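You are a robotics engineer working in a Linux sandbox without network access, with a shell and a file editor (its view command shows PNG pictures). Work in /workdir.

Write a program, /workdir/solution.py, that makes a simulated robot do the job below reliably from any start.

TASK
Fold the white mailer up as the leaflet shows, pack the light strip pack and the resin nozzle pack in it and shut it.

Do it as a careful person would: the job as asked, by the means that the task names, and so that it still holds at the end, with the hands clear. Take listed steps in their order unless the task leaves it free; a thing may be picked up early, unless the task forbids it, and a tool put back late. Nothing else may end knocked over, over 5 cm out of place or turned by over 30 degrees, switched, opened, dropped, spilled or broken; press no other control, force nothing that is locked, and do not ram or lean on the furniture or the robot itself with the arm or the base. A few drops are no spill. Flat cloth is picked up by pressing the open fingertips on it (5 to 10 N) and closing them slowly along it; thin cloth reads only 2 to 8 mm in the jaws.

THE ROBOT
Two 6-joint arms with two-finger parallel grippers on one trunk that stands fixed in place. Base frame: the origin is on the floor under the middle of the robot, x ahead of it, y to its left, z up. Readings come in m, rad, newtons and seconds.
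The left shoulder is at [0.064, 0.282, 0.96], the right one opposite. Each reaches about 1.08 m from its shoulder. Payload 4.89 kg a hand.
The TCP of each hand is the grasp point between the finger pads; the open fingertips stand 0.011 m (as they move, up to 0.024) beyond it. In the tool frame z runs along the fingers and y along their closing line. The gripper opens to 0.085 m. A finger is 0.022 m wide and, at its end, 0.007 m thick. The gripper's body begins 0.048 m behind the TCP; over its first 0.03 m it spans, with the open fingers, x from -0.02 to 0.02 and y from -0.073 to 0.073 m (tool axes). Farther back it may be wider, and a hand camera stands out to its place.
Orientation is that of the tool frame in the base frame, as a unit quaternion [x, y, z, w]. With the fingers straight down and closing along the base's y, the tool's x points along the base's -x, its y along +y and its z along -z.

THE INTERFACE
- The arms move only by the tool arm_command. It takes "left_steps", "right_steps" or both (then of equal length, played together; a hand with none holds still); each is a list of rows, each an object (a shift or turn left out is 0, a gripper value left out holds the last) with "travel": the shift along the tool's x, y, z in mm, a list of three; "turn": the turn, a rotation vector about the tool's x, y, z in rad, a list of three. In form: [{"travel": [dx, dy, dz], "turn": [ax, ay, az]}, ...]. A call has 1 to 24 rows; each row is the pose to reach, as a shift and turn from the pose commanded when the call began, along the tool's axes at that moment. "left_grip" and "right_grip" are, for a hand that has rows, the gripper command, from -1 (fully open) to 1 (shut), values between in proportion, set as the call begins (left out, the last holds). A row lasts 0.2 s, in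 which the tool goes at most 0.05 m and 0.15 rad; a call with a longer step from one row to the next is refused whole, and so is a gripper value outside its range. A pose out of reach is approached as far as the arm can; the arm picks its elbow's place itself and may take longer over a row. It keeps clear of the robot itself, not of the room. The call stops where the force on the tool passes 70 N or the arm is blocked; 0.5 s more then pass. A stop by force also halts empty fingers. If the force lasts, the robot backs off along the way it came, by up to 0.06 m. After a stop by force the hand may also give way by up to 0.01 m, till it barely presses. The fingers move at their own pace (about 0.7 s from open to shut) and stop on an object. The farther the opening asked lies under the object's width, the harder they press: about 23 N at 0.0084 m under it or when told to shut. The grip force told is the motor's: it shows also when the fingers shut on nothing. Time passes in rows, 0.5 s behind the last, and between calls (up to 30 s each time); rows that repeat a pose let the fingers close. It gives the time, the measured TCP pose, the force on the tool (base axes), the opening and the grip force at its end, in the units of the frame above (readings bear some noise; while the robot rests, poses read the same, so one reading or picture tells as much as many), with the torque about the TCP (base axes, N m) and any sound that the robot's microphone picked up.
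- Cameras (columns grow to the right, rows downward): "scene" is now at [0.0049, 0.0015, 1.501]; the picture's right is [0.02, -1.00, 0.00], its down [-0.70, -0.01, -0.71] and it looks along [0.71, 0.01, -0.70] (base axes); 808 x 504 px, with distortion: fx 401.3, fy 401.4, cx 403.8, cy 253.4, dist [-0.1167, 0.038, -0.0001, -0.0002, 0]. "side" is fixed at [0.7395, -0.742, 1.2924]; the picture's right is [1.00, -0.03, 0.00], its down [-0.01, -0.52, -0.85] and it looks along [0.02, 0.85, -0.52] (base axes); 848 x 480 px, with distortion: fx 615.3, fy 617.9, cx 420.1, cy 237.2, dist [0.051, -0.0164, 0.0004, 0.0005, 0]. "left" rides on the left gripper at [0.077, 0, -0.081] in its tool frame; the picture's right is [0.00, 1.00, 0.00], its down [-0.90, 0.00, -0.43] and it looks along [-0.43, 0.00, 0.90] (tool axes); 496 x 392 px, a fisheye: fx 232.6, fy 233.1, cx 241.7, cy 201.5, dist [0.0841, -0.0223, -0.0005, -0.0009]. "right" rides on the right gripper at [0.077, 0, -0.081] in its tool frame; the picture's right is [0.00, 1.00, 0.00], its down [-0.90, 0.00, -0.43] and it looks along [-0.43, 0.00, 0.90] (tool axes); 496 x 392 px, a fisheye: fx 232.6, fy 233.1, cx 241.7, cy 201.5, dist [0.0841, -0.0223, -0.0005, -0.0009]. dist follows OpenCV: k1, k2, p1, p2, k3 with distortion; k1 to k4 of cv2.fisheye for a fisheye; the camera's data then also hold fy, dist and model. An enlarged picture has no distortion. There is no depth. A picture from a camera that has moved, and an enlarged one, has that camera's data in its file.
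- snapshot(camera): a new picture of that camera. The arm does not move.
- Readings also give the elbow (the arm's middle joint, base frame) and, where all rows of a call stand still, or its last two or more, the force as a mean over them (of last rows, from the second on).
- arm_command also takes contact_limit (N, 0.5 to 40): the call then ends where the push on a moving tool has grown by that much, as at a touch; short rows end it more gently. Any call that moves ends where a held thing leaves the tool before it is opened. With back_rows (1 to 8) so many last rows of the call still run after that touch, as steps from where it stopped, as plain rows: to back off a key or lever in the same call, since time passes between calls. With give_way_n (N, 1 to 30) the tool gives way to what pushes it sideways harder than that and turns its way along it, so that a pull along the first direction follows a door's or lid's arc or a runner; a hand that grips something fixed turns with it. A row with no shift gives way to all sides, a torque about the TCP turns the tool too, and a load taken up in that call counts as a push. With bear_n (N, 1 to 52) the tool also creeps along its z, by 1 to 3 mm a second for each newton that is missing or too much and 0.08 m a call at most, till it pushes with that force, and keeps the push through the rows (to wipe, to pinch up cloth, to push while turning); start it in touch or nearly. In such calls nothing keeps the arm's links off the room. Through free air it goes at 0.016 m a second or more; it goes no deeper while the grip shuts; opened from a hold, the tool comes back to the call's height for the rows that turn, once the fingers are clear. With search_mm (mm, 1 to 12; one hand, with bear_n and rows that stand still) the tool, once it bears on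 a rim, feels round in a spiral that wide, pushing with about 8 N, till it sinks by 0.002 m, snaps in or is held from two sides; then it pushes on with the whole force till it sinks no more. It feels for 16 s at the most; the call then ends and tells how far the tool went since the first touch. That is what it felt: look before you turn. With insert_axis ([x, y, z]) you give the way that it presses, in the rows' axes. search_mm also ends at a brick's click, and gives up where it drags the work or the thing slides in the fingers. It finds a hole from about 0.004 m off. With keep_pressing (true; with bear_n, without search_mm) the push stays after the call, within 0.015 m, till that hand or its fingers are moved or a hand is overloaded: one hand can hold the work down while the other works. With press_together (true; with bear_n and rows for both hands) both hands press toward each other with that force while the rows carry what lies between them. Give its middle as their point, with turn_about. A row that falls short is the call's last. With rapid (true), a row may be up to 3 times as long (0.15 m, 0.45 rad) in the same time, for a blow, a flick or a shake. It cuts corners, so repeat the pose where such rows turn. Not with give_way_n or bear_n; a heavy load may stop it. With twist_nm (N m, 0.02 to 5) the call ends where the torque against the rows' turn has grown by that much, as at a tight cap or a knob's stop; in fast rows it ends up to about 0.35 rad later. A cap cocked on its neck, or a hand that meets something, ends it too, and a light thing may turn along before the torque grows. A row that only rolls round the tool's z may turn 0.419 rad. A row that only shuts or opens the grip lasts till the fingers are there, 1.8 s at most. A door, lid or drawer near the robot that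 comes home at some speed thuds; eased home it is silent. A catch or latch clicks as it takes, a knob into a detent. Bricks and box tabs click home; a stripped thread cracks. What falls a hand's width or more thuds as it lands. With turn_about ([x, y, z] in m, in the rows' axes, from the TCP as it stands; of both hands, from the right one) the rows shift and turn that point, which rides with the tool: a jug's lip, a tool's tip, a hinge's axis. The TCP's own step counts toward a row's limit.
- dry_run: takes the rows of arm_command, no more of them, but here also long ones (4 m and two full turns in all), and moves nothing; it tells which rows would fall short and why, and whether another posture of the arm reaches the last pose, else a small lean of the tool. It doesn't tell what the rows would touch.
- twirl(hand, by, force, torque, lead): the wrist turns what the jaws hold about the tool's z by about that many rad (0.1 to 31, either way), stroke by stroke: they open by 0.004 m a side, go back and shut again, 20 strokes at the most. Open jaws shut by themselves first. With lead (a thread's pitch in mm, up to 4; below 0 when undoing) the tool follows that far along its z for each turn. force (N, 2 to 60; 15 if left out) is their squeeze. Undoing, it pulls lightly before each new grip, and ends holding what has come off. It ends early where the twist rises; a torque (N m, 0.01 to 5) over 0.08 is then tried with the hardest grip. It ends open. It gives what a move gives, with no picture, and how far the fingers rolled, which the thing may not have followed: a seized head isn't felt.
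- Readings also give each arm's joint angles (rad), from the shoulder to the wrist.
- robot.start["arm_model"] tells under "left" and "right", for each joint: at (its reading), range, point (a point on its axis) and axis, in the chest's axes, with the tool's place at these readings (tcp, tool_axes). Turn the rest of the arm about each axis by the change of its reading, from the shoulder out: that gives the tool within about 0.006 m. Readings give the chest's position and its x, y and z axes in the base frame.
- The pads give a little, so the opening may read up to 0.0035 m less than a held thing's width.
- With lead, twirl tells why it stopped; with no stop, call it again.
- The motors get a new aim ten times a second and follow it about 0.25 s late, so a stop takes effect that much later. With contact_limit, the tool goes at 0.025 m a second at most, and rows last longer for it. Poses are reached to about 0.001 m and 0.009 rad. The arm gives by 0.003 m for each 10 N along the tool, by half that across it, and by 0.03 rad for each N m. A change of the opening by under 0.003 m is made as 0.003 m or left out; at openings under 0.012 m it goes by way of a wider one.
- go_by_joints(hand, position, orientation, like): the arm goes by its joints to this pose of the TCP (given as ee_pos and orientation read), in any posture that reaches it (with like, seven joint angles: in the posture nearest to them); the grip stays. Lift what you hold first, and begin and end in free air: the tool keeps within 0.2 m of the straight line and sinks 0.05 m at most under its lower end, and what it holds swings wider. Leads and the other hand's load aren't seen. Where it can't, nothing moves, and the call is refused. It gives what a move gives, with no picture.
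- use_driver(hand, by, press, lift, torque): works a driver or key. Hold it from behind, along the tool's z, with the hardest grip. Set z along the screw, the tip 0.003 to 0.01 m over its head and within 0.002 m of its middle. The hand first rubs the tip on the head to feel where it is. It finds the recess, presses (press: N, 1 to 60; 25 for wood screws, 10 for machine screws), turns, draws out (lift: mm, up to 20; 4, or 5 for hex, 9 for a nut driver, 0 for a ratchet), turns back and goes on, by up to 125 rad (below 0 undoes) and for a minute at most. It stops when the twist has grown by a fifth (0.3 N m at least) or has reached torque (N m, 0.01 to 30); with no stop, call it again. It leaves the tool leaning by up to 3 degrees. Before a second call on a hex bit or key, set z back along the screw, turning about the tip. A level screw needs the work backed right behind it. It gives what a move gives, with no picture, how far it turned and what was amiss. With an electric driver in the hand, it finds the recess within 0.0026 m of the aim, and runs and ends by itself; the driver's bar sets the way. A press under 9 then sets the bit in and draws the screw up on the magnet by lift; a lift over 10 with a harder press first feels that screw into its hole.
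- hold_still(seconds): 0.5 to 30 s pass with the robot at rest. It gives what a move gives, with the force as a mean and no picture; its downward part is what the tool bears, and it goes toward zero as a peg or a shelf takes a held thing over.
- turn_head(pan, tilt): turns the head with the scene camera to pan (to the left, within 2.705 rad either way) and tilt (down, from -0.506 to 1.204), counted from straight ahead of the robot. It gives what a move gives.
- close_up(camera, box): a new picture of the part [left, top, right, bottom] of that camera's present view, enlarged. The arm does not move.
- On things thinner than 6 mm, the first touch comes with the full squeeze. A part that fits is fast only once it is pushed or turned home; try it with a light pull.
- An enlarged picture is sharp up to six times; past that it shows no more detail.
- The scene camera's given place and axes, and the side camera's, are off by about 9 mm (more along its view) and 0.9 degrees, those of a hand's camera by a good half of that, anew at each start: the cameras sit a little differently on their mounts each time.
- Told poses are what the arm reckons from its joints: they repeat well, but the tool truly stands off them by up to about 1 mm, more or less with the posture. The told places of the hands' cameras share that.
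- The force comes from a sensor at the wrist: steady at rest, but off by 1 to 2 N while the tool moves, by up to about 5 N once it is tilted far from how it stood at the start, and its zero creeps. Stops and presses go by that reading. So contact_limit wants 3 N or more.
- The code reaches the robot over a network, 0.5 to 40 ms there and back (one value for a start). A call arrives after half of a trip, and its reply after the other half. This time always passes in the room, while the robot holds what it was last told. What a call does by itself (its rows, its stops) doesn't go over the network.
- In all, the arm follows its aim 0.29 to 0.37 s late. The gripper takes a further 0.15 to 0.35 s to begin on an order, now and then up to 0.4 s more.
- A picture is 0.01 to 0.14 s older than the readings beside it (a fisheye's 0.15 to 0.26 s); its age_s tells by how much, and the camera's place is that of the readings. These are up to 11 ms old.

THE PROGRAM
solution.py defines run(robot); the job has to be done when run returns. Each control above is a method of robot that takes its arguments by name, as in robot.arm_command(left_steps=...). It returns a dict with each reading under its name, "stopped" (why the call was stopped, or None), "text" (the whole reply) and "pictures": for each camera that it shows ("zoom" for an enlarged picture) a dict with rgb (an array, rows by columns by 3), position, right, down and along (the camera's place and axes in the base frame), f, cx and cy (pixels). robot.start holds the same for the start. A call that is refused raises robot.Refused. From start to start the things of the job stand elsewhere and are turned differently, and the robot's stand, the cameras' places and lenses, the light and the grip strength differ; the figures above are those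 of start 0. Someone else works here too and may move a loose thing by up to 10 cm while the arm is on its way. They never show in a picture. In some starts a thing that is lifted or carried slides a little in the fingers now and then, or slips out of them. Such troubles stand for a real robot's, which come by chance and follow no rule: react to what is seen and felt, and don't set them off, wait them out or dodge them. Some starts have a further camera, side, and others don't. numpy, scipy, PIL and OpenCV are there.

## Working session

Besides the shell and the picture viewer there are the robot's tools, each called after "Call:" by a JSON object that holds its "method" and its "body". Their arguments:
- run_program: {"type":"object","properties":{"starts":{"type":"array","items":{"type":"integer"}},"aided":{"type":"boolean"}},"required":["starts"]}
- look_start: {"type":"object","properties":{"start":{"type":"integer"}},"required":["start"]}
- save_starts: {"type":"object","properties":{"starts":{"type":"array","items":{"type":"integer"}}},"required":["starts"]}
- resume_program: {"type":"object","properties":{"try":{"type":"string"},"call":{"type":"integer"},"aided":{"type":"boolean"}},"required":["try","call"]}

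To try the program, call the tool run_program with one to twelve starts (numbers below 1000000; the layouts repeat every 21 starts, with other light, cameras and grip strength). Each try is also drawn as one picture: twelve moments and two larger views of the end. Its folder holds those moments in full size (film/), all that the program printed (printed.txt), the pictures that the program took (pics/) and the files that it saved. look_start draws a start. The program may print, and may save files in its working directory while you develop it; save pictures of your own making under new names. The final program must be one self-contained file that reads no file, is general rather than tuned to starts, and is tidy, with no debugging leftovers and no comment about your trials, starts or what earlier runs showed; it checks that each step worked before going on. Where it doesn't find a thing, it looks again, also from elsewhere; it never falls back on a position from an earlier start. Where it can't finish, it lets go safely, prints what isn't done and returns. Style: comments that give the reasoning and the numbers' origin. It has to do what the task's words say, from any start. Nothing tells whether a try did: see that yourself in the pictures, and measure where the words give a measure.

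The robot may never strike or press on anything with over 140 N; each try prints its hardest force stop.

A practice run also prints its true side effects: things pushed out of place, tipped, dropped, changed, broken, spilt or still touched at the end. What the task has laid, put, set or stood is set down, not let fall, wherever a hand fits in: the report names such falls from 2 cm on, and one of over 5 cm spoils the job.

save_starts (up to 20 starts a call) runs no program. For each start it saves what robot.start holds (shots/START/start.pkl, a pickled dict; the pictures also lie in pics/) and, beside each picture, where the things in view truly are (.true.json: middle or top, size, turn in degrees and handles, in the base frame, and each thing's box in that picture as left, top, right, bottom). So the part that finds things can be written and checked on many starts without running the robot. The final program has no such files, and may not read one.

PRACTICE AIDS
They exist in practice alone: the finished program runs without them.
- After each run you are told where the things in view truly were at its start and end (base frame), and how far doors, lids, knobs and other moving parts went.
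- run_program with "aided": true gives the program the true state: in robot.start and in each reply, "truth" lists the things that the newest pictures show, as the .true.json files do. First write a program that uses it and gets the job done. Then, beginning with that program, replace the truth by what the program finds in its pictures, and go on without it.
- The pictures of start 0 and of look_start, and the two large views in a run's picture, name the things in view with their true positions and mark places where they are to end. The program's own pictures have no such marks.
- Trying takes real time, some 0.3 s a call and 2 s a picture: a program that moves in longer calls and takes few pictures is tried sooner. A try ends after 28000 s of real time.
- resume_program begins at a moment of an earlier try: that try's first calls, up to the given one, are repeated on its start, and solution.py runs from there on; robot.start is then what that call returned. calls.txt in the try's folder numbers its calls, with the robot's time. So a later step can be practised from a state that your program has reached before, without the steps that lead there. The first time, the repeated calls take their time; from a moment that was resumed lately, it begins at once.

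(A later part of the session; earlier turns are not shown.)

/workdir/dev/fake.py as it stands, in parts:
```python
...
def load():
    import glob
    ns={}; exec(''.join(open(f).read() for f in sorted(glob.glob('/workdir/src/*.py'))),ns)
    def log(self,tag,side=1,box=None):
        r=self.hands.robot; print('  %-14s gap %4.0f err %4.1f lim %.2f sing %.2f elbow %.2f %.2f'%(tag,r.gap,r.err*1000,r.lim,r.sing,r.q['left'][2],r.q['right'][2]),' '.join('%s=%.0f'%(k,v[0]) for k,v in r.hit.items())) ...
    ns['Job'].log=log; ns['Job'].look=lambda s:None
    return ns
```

Call:
{"method": "run_program", "body": {"starts": [1,4,8,9,11,14], "aided": true}}

```text
start 1: the program ran to its end; ended at 13 s after 11 calls; force stops 0; side effects: none; picture: runs/037_start1/film.png
truly, at the start (base frame, m): white mailer middle [0.734, -0.133, 0.731], turned -78.0 degrees; light strip pack middle [0.812, -0.469, 0.738], turned 142.0 degrees; white mailer inside top [0.738, -0.132, 0.733], turned -78.0 degrees; resin nozzle pack middle [0.942, -0.374, 0.738], turned -49.0 degrees; white mailer right front ear middle [0.677, -0.256, 0.731], turned to -0.0 degrees (shut 90.0, open 0.0); white mailer right inner wall middle [0.773, -0.312, 0.731], turned to 0.0 degrees (shut 90.0, open 0.0); white mailer right wall top middle [0.766, -0.28, 0.731], turned to 0.0 degrees (shut 90.0, open 0.0); white mailer right outer wall middle [0.759, -0.248, 0.731], turned to -0.0 degrees (shut 90.0, open 0.0); white mailer left inner wall middle [0.696, 0.046, 0.731], turned to 0.0 degrees (shut 90.0, open 0.0); white mailer left front ear middle [0.631, -0.044, 0.731], turned to -0.0 degrees (shut 90.0, open 0.0); white mailer left wall top middle [0.703, 0.015, 0.731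], turned to 0.0 degrees (shut 90.0, open 0.0); white mailer front wall middle [0.653, -0.15, 0.731], turned to -0.0 degrees (shut 90.0, open 0.0); white mailer left outer wall middle [0.709, -0.018, 0.731], turned to -0.0 degrees (shut 90.0, open 0.0); white mailer right back ear middle [0.838, -0.222, 0.731], turned to 0.0 degrees (shut 90.0, open 0.0); white mailer left back ear middle [0.792, -0.009, 0.731], turned to 0.0 degrees (shut 90.0, open 0.0)
truly, at the end (base frame, m): white mailer middle [0.734, -0.133, 0.731], turned -78.0 degrees; light strip pack middle [0.812, -0.469, 0.738], turned 142.0 degrees; white mailer inside top [0.738, -0.132, 0.733], turned -78.0 degrees; resin nozzle pack middle [0.942, -0.374, 0.738], turned -49.0 degrees; white mailer right outer wall middle [0.759, -0.248, 0.731], turned to -0.0 degrees (shut 90.0, open 0.0); white mailer right front ear middle [0.677, -0.256, 0.731], turned to -0.0 degrees (shut 90.0, open 0.0); white mailer right wall top middle [0.766, -0.28, 0.731], turned to 0.0 degrees (shut 90.0, open 0.0); white mailer front wall middle [0.653, -0.15, 0.731], turned to -0.0 degrees (shut 90.0, open 0.0); white mailer right back ear middle [0.838, -0.222, 0.731], turned to 0.0 degrees (shut 90.0, open 0.0); white mailer back wall middle [0.816, -0.115, 0.731], turned to -0.0 degrees (shut 90.0, open 0.0); white mailer right inner wall middle [0.773, -0.312, 0.731], turned to 0.0 degrees (shut 90.0, open 0.0); white mailer left outer wall middle [0.709, -0.018, 0.731], turned to -0.0 degrees (shut 90.0, open 0.0); white mailer right lid wing middle [0.917, -0.194, 0.731], turned to 0.0 degrees (shut 90.0, open 0.0); white mailer lid middle [0.896, -0.098, 0.731], turned to -0.0 degrees (shut 90.0, open 0.0);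 white mailer left front ear middle [0.631, -0.044, 0.731], turned to -0.0 degrees (shut 90.0, open 0.0); white mailer left back ear middle [0.792, -0.009, 0.731], turned to 0.0 degrees (shut 90.0, open 0.0)
truly, parts that move: white mailer right front ear turns from 90 (shut) to 0 (open) degrees: -0 at the start, -0 to -0 on the way, -0 at the end; white mailer right inner wall turns from 90 (shut) to 0 (open) degrees: 0 at the start, 0 to 0 on the way, 0 at the end; white mailer right wall top turns from 90 (shut) to 0 (open) degrees: 0 at the start, 0 to 0 on the way, 0 at the end; white mailer right outer wall turns from 90 (shut) to 0 (open) degrees: -0 at the start, -0 to -0 on the way, -0 at the end; white mailer left inner wall turns from 90 (shut) to 0 (open) degrees: 0 at the start, 0 to 0 on the way, 0 at the end; white mailer left front ear turns from 90 (shut) to 0 (open) degrees: -0 at the start, -0 to -0 on the way, -0 at the end; white mailer left wall top turns from 90 (shut) to 0 (open) degrees: 0 at the start, 0 to 0 on the way, 0 at the end; white mailer front wall turns from 90 (shut) to 0 (open) degrees: -0 at the start, -0 to -0 on the way, -0 at the end

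start 4: the program ran to its end; ended at 14 s after 11 calls; force stops 0; side effects: none; picture: runs/037_start4/film.png
truly, at the start (base frame, m): white mailer middle [0.755, -0.038, 0.731], turned -114.0 degrees; light strip pack middle [0.83, -0.29, 0.738], turned -50.0 degrees; white mailer inside top [0.759, -0.039, 0.733], turned -114.0 degrees; resin nozzle pack middle [0.96, -0.273, 0.738], turned 54.0 degrees; white mailer left front ear middle [0.726, 0.095, 0.731], turned to -0.0 degrees (shut 90.0, open 0.0); white mailer front wall middle [0.68, -0.003, 0.731], turned to 0.0 degrees (shut 90.0, open 0.0); white mailer left outer wall middle [0.804, 0.07, 0.731], turned to -0.0 degrees (shut 90.0, open 0.0); white mailer left wall top middle [0.818, 0.1, 0.731], turned to 0.0 degrees (shut 90.0, open 0.0); white mailer right front ear middle [0.635, -0.103, 0.731], turned to -0.0 degrees (shut 90.0, open 0.0); white mailer left inner wall middle [0.831, 0.129, 0.731], turned to 0.0 degrees (shut 90.0, open 0.0); water bottle middle [0.36, -0.7, 0.976], turned 180.0 degrees; white mailer right outer wall middle [0.706, -0.145, 0.731], turned to -0.0 degrees (shut 90.0, open 0.0); white mailer left back ear middle [0.875, 0.027, 0.731], turned to 0.0 degrees (shut 90.0, open 0.0); white mailer back wall middle [0.831, -0.072, 0.731], turned to -0.0 degrees (shut 90.0, open 0.0); white mailer right wall top middle [0.693, -0.175, 0.731], turned to 0.0 degrees (shut 90.0, open 0.0); white mailer right inner wall middle [0.679, -0.204, 0.731], turned to 0.0 degrees (shut 90.0, open 0.0)
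truly, at the end (base frame, m): white mailer middle [0.755, -0.038, 0.731], turned -114.0 degrees; light strip pack middle [0.83, -0.29, 0.738], turned -50.0 degrees; white mailer inside top [0.759, -0.039, 0.733], turned -114.0 degrees; resin nozzle pack middle [0.96, -0.273, 0.738], turned 54.0 degrees; white mailer right back ear middle [0.785, -0.171, 0.731], turned to 0.0 degrees (shut 90.0, open 0.0); white mailer right outer wall middle [0.706, -0.145, 0.731], turned to -0.0 degrees (shut 90.0, open 0.0); white mailer right wall top middle [0.693, -0.175, 0.731], turned to 0.0 degrees (shut 90.0, open 0.0); white mailer back wall middle [0.831, -0.072, 0.731], turned to -0.0 degrees (shut 90.0, open 0.0); white mailer right inner wall middle [0.679, -0.204, 0.731], turned to 0.0 degrees (shut 90.0, open 0.0); white mailer right front ear middle [0.635, -0.103, 0.731], turned to -0.0 degrees (shut 90.0, open 0.0); white mailer right lid wing middle [0.865, -0.196, 0.731], turned to 0.0 degrees (shut 90.0, open 0.0); white mailer front wall middle [0.68, -0.003, 0.731], turned to 0.0 degrees (shut 90.0, open 0.0); white mailer lid middle [0.906, -0.106, 0.731], turned to -0.0 degrees (shut 90.0, open 0.0); white mailer left back ear middle [0.875, 0.027, 0.731], turned to 0.0 degrees (shut 90.0, open 0.0); white mailer left outer wall middle [0.804, 0.07, 0.731], turned to -0.0 degrees (shut 90.0, open 0.0); white mailer left lid wing middle [0.947, -0.017, 0.731], turned to 0.0 degrees (shut 90.0, open 0.0)
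truly, parts that move: white mailer left front ear turns from 90 (shut) to 0 (open) degrees: -0 at the start, -0 to -0 on the way, -0 at the end; white mailer front wall turns from 90 (shut) to 0 (open) degrees: 0 at the start, 0 to 0 on the way, 0 at the end; white mailer left outer wall turns from 90 (shut) to 0 (open) degrees: -0 at the start, -0 to -0 on the way, -0 at the end; white mailer left wall top turns from 90 (shut) to 0 (open) degrees: 0 at the start, 0 to 0 on the way, 0 at the end; white mailer right front ear turns from 90 (shut) to 0 (open) degrees: -0 at the start, -0 to -0 on the way, -0 at the end; white mailer left inner wall turns from 90 (shut) to 0 (open) degrees: 0 at the start, 0 to 0 on the way, 0 at the end; white mailer right outer wall turns from 90 (shut) to 0 (open) degrees: -0 at the start, -0 to -0 on the way, -0 at the end; white mailer left back ear turns from 90 (shut) to 0 (open) degrees: 0 at the start, 0 to 0 on the way, 0 at the end

start 8: the program ran to its end; ended at 13 s after 11 calls; force stops 0; side effects: none; picture: runs/037_start8/film.png
truly, at the start (base frame, m): white mailer middle [0.821, 0.107, 0.732], turned 67.0 degrees; light strip pack middle [0.869, -0.229, 0.738], turned 62.0 degrees; white mailer inside top [0.817, 0.109, 0.734], turned 67.0 degrees; resin nozzle pack middle [0.707, -0.334, 0.738], turned -102.0 degrees; white mailer lid middle [0.668, 0.172, 0.733], turned to 0.0 degrees (shut 90.0, open 0.0); white mailer tuck flap middle [0.596, 0.202, 0.733], turned to -0.0 degrees (shut 90.0, open 0.0); white mailer left lid wing middle [0.629, 0.081, 0.732], turned to -0.0 degrees (shut 90.0, open 0.0); white mailer right lid wing middle [0.706, 0.263, 0.733], turned to 0.0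 degrees (shut 90.0, open 0.0); white mailer back wall middle [0.743, 0.14, 0.733], turned to 0.0 degrees (shut 90.0, open 0.0); white mailer left back ear middle [0.703, 0.039, 0.732], turned to 0.0 degrees (shut 90.0, open 0.0); white mailer right back ear middle [0.787, 0.239, 0.733], turned to -0.0 degrees (shut 90.0, open 0.0); white mailer left outer wall middle [0.775, -0.001, 0.732], turned to 0.2 degrees (shut 90.0, open 0.0); white mailer right outer wall middle [0.866, 0.216, 0.733], turned to 0.0 degrees (shut 90.0, open 0.0); white mailer left wall top middle [0.762, -0.032, 0.732], turned to 0.0 degrees (shut 90.0, open 0.0); white mailer right wall top middle [0.879, 0.246, 0.733], turned to 0.0 degrees (shut 90.0, open 0.0); white mailer left inner wall middle [0.749, -0.061, 0.732], turned to 0.0 degrees (shut 90.0, open 0.0)
truly, at the end (base frame, m): white mailer middle [0.821, 0.107, 0.732], turned 67.0 degrees; light strip pack middle [0.869, -0.229, 0.738], turned 62.0 degrees; white mailer inside top [0.817, 0.109, 0.734], turned 67.0 degrees; resin nozzle pack middle [0.707, -0.334, 0.738], turned -102.0 degrees; white mailer back wall middle [0.743, 0.14, 0.733], turned to 0.0 degrees (shut 90.0, open 0.0); white mailer right back ear middle [0.787, 0.239, 0.733], turned to -0.0 degrees (shut 90.0, open 0.0); white mailer right lid wing middle [0.706, 0.263, 0.733], turned to 0.0 degrees (shut 90.0, open 0.0); white mailer lid middle [0.668, 0.172, 0.733], turned to 0.0 degrees (shut 90.0, open 0.0); white mailer right outer wall middle [0.866, 0.216, 0.733], turned to 0.0 degrees (shut 90.0, open 0.0); white mailer tuck flap middle [0.596, 0.202, 0.733], turned to -0.0 degrees (shut 90.0, open 0.0); white mailer right wall top middle [0.879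, 0.246, 0.733], turned to 0.0 degrees (shut 90.0, open 0.0); white mailer left lid wing middle [0.629, 0.081, 0.732], turned to -0.0 degrees (shut 90.0, open 0.0); white mailer left back ear middle [0.703, 0.039, 0.732], turned to 0.0 degrees (shut 90.0, open 0.0); white mailer right inner wall middle [0.892, 0.276, 0.733], turned to 0.0 degrees (shut 90.0, open 0.0); white mailer front wall middle [0.897, 0.075, 0.732], turned to 0.0 degrees (shut 90.0, open 0.0); white mailer left outer wall middle [0.775, -0.001, 0.732], turned to 0.2 degrees (shut 90.0, open 0.0)
truly, parts that move: white mailer lid turns from 90 (shut) to 0 (open) degrees: 0 at the start, 0 to 0 on the way, 0 at the end; white mailer tuck flap turns from 90 (shut) to 0 (open) degrees: -0 at the start, -0 to -0 on the way, -0 at the end; white mailer left lid wing turns from 90 (shut) to 0 (open) degrees: -0 at the start, -0 to -0 on the way, -0 at the end; white mailer right lid wing turns from 90 (shut) to 0 (open) degrees: 0 at the start, 0 to 0 on the way, 0 at the end; white mailer back wall turns from 90 (shut) to 0 (open) degrees: 0 at the start, 0 to 0 on the way, 0 at the end; white mailer left back ear turns from 90 (shut) to 0 (open) degrees: 0 at the start, 0 to 0 on the way, 0 at the end; white mailer right back ear turns from 90 (shut) to 0 (open) degrees: -0 at the start, -0 to -0 on the way, -0 at the end; white mailer left outer wall turns from 90 (shut) to 0 (open) degrees: 0.2 at the start, 0.2 to 0.2 on the way, 0.2 at the end

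start 9: the program ran to its end; ended at 12 s after 11 calls; force stops 0; side effects: none; picture: runs/037_start9/film.png
truly, at the start (base frame, m): white mailer middle [0.765, 0.146, 0.733], turned -25.0 degrees; light strip pack middle [0.693, -0.212, 0.738], turned -21.0 degrees; white mailer inside top [0.767, 0.149, 0.735], turned -25.0 degrees; resin nozzle pack middle [0.712, -0.092, 0.738], turned -15.0 degrees; white mailer left wall top middle [0.629, 0.21, 0.733], turned to -0.2 degrees (shut 90.0, open 0.0); white mailer left inner wall middle [0.599, 0.223, 0.733], turned to -0.1 degrees (shut 90.0, open 0.0); white mailer left outer wall middle [0.658, 0.196, 0.733], turned to -1.1 degrees (shut 90.0, open 0.0); white mailer left back ear middle [0.702, 0.266, 0.735], turned to 0.0 degrees (shut 90.0, open 0.0); white mailer left front ear middle [0.632, 0.118, 0.733], turned to -0.0 degrees (shut 90.0, open 0.0); white mailer left lid wing middle [0.746, 0.338, 0.738], turned to 0.1 degrees (shut 90.0, open 0.0); white mailer back wall middle [0.801, 0.222, 0.734], turned to 1.1 degrees (shut 90.0, open 0.0); white mailer front wall middle [0.73, 0.071, 0.732], turned to 0.3 degrees (shut 90.0, open 0.0); white mailer lid middle [0.835, 0.296, 0.738], turned to 0.8 degrees (shut 90.0, open 0.0); white mailer tuck flap middle [0.868, 0.366, 0.741], turned to 0.1 degrees (shut 90.0, open 0.0); white mailer right back ear middle [0.898, 0.174, 0.734], turned to -0.0 degrees (shut 90.0, open 0.0); white mailer right outer wall middle [0.872, 0.096, 0.732], turned to 0.6 degrees (shut 90.0, open 0.0)
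truly, at the end (base frame, m): white mailer middle [0.765, 0.146, 0.733], turned -25.0 degrees; light strip pack middle [0.693, -0.212, 0.738], turned -21.0 degrees; white mailer inside top [0.767, 0.149, 0.735], turned -25.0 degrees; resin nozzle pack middle [0.712, -0.092, 0.738], turned -15.0 degrees; white mailer left back ear middle [0.702, 0.266, 0.735], turned to 0.0 degrees (shut 90.0, open 0.0); white mailer back wall middle [0.801, 0.222, 0.734], turned to 1.1 degrees (shut 90.0, open 0.0); white mailer left lid wing middle [0.746, 0.338, 0.738], turned to 0.1 degrees (shut 90.0, open 0.0); white mailer lid middle [0.835, 0.296, 0.738], turned to 0.8 degrees (shut 90.0, open 0.0); white mailer left outer wall middle [0.658, 0.196, 0.733], turned to -1.1 degrees (shut 90.0, open 0.0); white mailer left wall top middle [0.629, 0.21, 0.733], turned to -0.2 degrees (shut 90.0, open 0.0); white mailer left inner wall middle [0.599, 0.223, 0.733], turned to -0.1 degrees (shut 90.0, open 0.0); white mailer tuck flap middle [0.868, 0.366, 0.741], turned to 0.1 degrees (shut 90.0, open 0.0); white mailer right back ear middle [0.898, 0.174, 0.734], turned to -0.0 degrees (shut 90.0, open 0.0); white mailer right lid wing middle [0.925, 0.254, 0.737], turned to -0.0 degrees (shut 90.0, open 0.0); white mailer left front ear middle [0.632, 0.118, 0.733], turned to -0.0 degrees (shut 90.0, open 0.0); white mailer front wall middle [0.73, 0.071, 0.732], turned to 0.3 degrees (shut 90.0, open 0.0)
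truly, parts that move: white mailer left wall top turns from 90 (shut) to 0 (open) degrees: -0.2 at the start, -0.2 to -0.2 on the way, -0.2 at the end; white mailer left inner wall turns from 90 (shut) to 0 (open) degrees: -0.1 at the start, -0.1 to -0.1 on the way, -0.1 at the end; white mailer left outer wall turns from 90 (shut) to 0 (open) degrees: -1.1 at the start, -1.1 to -1.1 on the way, -1.1 at the end; white mailer left back ear turns from 90 (shut) to 0 (open) degrees: 0 at the start, 0 to 0 on the way, 0 at the end; white mailer left front ear turns from 90 (shut) to 0 (open) degrees: -0 at the start, -0 to -0 on the way, -0 at the end; white mailer left lid wing turns from 90 (shut) to 0 (open) degrees: 0.1 at the start, 0.1 to 0.1 on the way, 0.1 at the end; white mailer back wall turns from 90 (shut) to 0 (open) degrees: 1.1 at the start, 1.1 to 1.1 on the way, 1.1 at the end; white mailer front wall turns from 90 (shut) to 0 (open) degrees: 0.3 at the start, 0.3 to 0.3 on the way, 0.3 at the end

start 11: the program ran to its end; ended at 13 s after 11 calls; force stops 0; side effects: none; picture: runs/037_start11/film.png
truly, at the start (base frame, m): white mailer middle [0.86, 0.031, 0.731], turned 114.0 degrees; light strip pack middle [0.78, -0.272, 0.738], turned 107.0 degrees; white mailer inside top [0.856, 0.03, 0.733], turned 114.0 degrees; resin nozzle pack middle [0.993, -0.312, 0.738], turned 27.0 degrees; white mailer right inner wall middle [0.784, 0.198, 0.731], turned to 0.0 degrees (shut 90.0, open 0.0); white mailer right wall top middle [0.797, 0.169, 0.731], turned to 0.0 degrees (shut 90.0, open 0.0); white mailer right back ear middle [0.74, 0.096, 0.731], turned to 0.0 degrees (shut 90.0, open 0.0); white mailer right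 outer wall middle [0.811, 0.139, 0.731], turned to -0.0 degrees (shut 90.0, open 0.0); white mailer right lid wing middle [0.668, 0.052, 0.731], turned to 0.0 degrees (shut 90.0, open 0.0); white mailer right front ear middle [0.89, 0.164, 0.731], turned to -0.0 degrees (shut 90.0, open 0.0); white mailer back wall middle [0.784, -0.003, 0.731], turned to -0.0 degrees (shut 90.0, open 0.0); white mailer lid middle [0.709, -0.037, 0.731], turned to -0.0 degrees (shut 90.0, open 0.0); white mailer left lid wing middle [0.749, -0.127, 0.731], turned to 0.0 degrees (shut 90.0, open 0.0); white mailer tuck flap middle [0.638, -0.07, 0.731], turned to -0.0 degrees (shut 90.0, open 0.0); white mailer front wall middle [0.935, 0.066, 0.731], turned to 0.0 degrees (shut 90.0, open 0.0); white mailer left back ear middle [0.83, -0.102, 0.731], turned to 0.0 degrees (shut 90.0, open 0.0)
truly, at the end (base frame, m): white mailer middle [0.86, 0.031, 0.731], turned 114.0 degrees; light strip pack middle [0.78, -0.272, 0.738], turned 107.0 degrees; white mailer inside top [0.856, 0.03, 0.733], turned 114.0 degrees; resin nozzle pack middle [0.993, -0.312, 0.738], turned 27.0 degrees; white mailer right back ear middle [0.74, 0.096, 0.731], turned to 0.0 degrees (shut 90.0, open 0.0); white mailer right outer wall middle [0.811, 0.139, 0.731], turned to -0.0 degrees (shut 90.0, open 0.0); white mailer back wall middle [0.784, -0.003, 0.731], turned to -0.0 degrees (shut 90.0, open 0.0); white mailer right wall top middle [0.797, 0.169, 0.731], turned to 0.0 degrees (shut 90.0, open 0.0); white mailer right lid wing middle [0.668, 0.052, 0.731], turned to 0.0 degrees (shut 90.0, open 0.0); white mailer right inner wall middle [0.784, 0.198, 0.731], turned to 0.0 degrees (shut 90.0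, open 0.0); white mailer right front ear middle [0.89, 0.164, 0.731], turned to -0.0 degrees (shut 90.0, open 0.0); white mailer lid middle [0.709, -0.037, 0.731], turned to -0.0 degrees (shut 90.0, open 0.0); water bottle middle [0.46, -0.7, 0.976], turned 180.0 degrees; white mailer front wall middle [0.935, 0.066, 0.731], turned to 0.0 degrees (shut 90.0, open 0.0); white mailer left back ear middle [0.83, -0.102, 0.731], turned to 0.0 degrees (shut 90.0, open 0.0); white mailer left outer wall middle [0.909, -0.076, 0.731], turned to -0.0 degrees (shut 90.0, open 0.0)
truly, parts that move: white mailer right inner wall turns from 90 (shut) to 0 (open) degrees: 0 at the start, 0 to 0 on the way, 0 at the end; white mailer right wall top turns from 90 (shut) to 0 (open) degrees: 0 at the start, 0 to 0 on the way, 0 at the end; white mailer right back ear turns from 90 (shut) to 0 (open) degrees: 0 at the start, 0 to 0 on the way, 0 at the end; white mailer right outer wall turns from 90 (shut) to 0 (open) degrees: -0 at the start, -0 to -0 on the way, -0 at the end; white mailer right lid wing turns from 90 (shut) to 0 (open) degrees: 0 at the start, 0 to 0 on the way, 0 at the end; white mailer right front ear turns from 90 (shut) to 0 (open) degrees: -0 at the start, -0 to -0 on the way, -0 at the end; white mailer back wall turns from 90 (shut) to 0 (open) degrees: -0 at the start, -0 to -0 on the way, -0 at the end; white mailer lid turns from 90 (shut) to 0 (open) degrees: -0 at the start, -0 to -0 on the way, -0 at the end

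start 14: the program ran to its end; ended at 14 s after 11 calls; force stops 0; side effects: none; picture: runs/037_start14/film.png
truly, at the start (base frame, m): white mailer middle [0.788, -0.057, 0.731], turned 22.0 degrees; light strip pack middle [0.859, -0.238, 0.738], turned -141.0 degrees; white mailer inside top [0.787, -0.053, 0.733], turned 22.0 degrees; resin nozzle pack middle [0.98, -0.256, 0.738], turned 90.0 degrees; white mailer left lid wing middle [0.635, 0.061, 0.731], turned to 0.0 degrees (shut 90.0, open 0.0); white mailer tuck flap middle [0.698, 0.17, 0.731], turned to -0.0 degrees (shut 90.0, open 0.0); water bottle cap middle [0.41, -0.75, 1.051], turned 180.0 degrees; white mailer lid middle [0.727, 0.097, 0.731], turned to -0.0 degrees (shut 90.0, open 0.0); white mailer left back ear middle [0.657, -0.021, 0.731], turned to 0.0 degrees (shut 90.0, open 0.0); water bottle middle [0.41, -0.75, 0.976], turned -180.0 degrees; white mailer left front ear middle [0.718, -0.173, 0.731], turned to -0.0 degrees (shut 90.0, open 0.0); white mailer back wall middle [0.757, 0.021, 0.731], turned to -0.0 degrees (shut 90.0, open 0.0); white mailer left inner wall middle [0.618, -0.125, 0.731], turned to -0.0 degrees (shut 90.0, open 0.0); white mailer left wall top middle [0.648, -0.113, 0.731], turned to -0.0 degrees (shut 90.0, open 0.0); white mailer left outer wall middle [0.679, -0.1, 0.731], turned to -0.0 degrees (shut 90.0, open 0.0); white mailer right lid wing middle [0.818, 0.134, 0.731], turned to 0.0 degrees (shut 90.0, open 0.0)
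truly, at the end (base frame, m): white mailer middle [0.788, -0.057, 0.731], turned 22.0 degrees; light strip pack middle [0.859, -0.238, 0.738], turned -141.0 degrees; white mailer inside top [0.787, -0.053, 0.733], turned 22.0 degrees; resin nozzle pack middle [0.98, -0.256, 0.738], turned 90.0 degrees; white mailer left outer wall middle [0.679, -0.1, 0.731], turned to -0.0 degrees (shut 90.0, open 0.0); white mailer left wall top middle [0.648, -0.113, 0.731], turned to -0.0 degrees (shut 90.0, open 0.0); white mailer left front ear middle [0.718, -0.173, 0.731], turned to -0.0 degrees (shut 90.0, open 0.0); white mailer left back ear middle [0.657, -0.021, 0.731], turned to 0.0 degrees (shut 90.0, open 0.0); white mailer front wall middle [0.819, -0.134, 0.731], turned to 0.0 degrees (shut 90.0, open 0.0); white mailer back wall middle [0.757, 0.021, 0.731], turned to -0.0 degrees (shut 90.0, open 0.0); white mailer left inner wall middle [0.618, -0.125, 0.731], turned to -0.0 degrees (shut 90.0, open 0.0); white mailer left lid wing middle [0.635, 0.061, 0.731], turned to 0.0 degrees (shut 90.0, open 0.0); white mailer right outer wall middle [0.898, -0.013, 0.731], turned to -0.0 degrees (shut 90.0, open 0.0); white mailer lid middle [0.727, 0.097, 0.731], turned to -0.0 degrees (shut 90.0, open 0.0); white mailer right front ear middle [0.92, -0.092, 0.731], turned to -0.0 degrees (shut 90.0, open 0.0); white mailer right back ear middle [0.859, 0.06, 0.731], turned to 0.0 degrees (shut 90.0, open 0.0)
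truly, parts that move: white mailer left lid wing turns from 90 (shut) to 0 (open) degrees: 0 at the start, 0 to 0 on the way, 0 at the end; white mailer tuck flap turns from 90 (shut) to 0 (open) degrees: -0 at the start, -0 to -0 on the way, -0 at the end; white mailer lid turns from 90 (shut) to 0 (open) degrees: -0 at the start, -0 to -0 on the way, -0 at the end; white mailer left back ear turns from 90 (shut) to 0 (open) degrees: 0 at the start, 0 to 0 on the way, 0 at the end; white mailer left front ear turns from 90 (shut) to 0 (open) degrees: -0 at the start, -0 to -0 on the way, -0 at the end; white mailer back wall turns from 90 (shut) to 0 (open) degrees: -0 at the start, -0 to -0 on the way, -0 at the end; white mailer left inner wall turns from 90 (shut) to 0 (open) degrees: -0 at the start, -0 to -0 on the way, -0 at the end; white mailer left wall top turns from 90 (shut) to 0 (open) degrees: -0 at the start, -0 to -0 on the way, -0 at the end
```

```bash
cd /workdir && python3 - <<'E'
import pickle,cv2,numpy as np
rows=[]
for s in (1,8,14):
    d=pickle.load(open(f'runs/037_start{s}/cal.pkl','rb'))
    print({k:v for k,v in d['views'][0].items() if k!='rgb'}, d['zoom']['rgb'].shape) if s==1 else 0
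    ims=[d['scene']['rgb'],d['zoom']['rgb']]+[v['rgb'] for v in d['views']]
    rows.append(np.hstack([cv2.resize(i,(int(i.shape[1]*280/i.shape[0]),280),interpolation=cv2.INTER_AREA) for i in ims]))
w=min(r.shape[1] for r in rows)
cv2.imwrite('/tmp/s.png',np.vstack([r[:,:w] for r in rows])[...,::-1])
d=pickle.load(open(f'runs/037_start1/cal.pkl','rb')); cv2.imwrite('/tmp/t.png',cv2.resize(d['zoom']['rgb'],None,fx=1.6,fy=1.6,interpolation=cv2.INTER_CUBIC)[...,::-1])
E
```

```text
{'position': array([ 0.7494, -0.0082,  0.9814]), 'right': array([ 0.9664,  0.2571, -0.0018]), 'down': array([ 0.2332, -0.8735,  0.4273]), 'along': array([ 0.1083, -0.4133, -0.9041]), 'f': 232.6, 'cx': 241.7, 'cy': 201.5, 'fy': 233.1, 'dist': array([ 0.0841, -0.0223, -0.0005, -0.0009]), 'model': 'fisheye', 'age_s': 0.201} (507, 808, 3)
```

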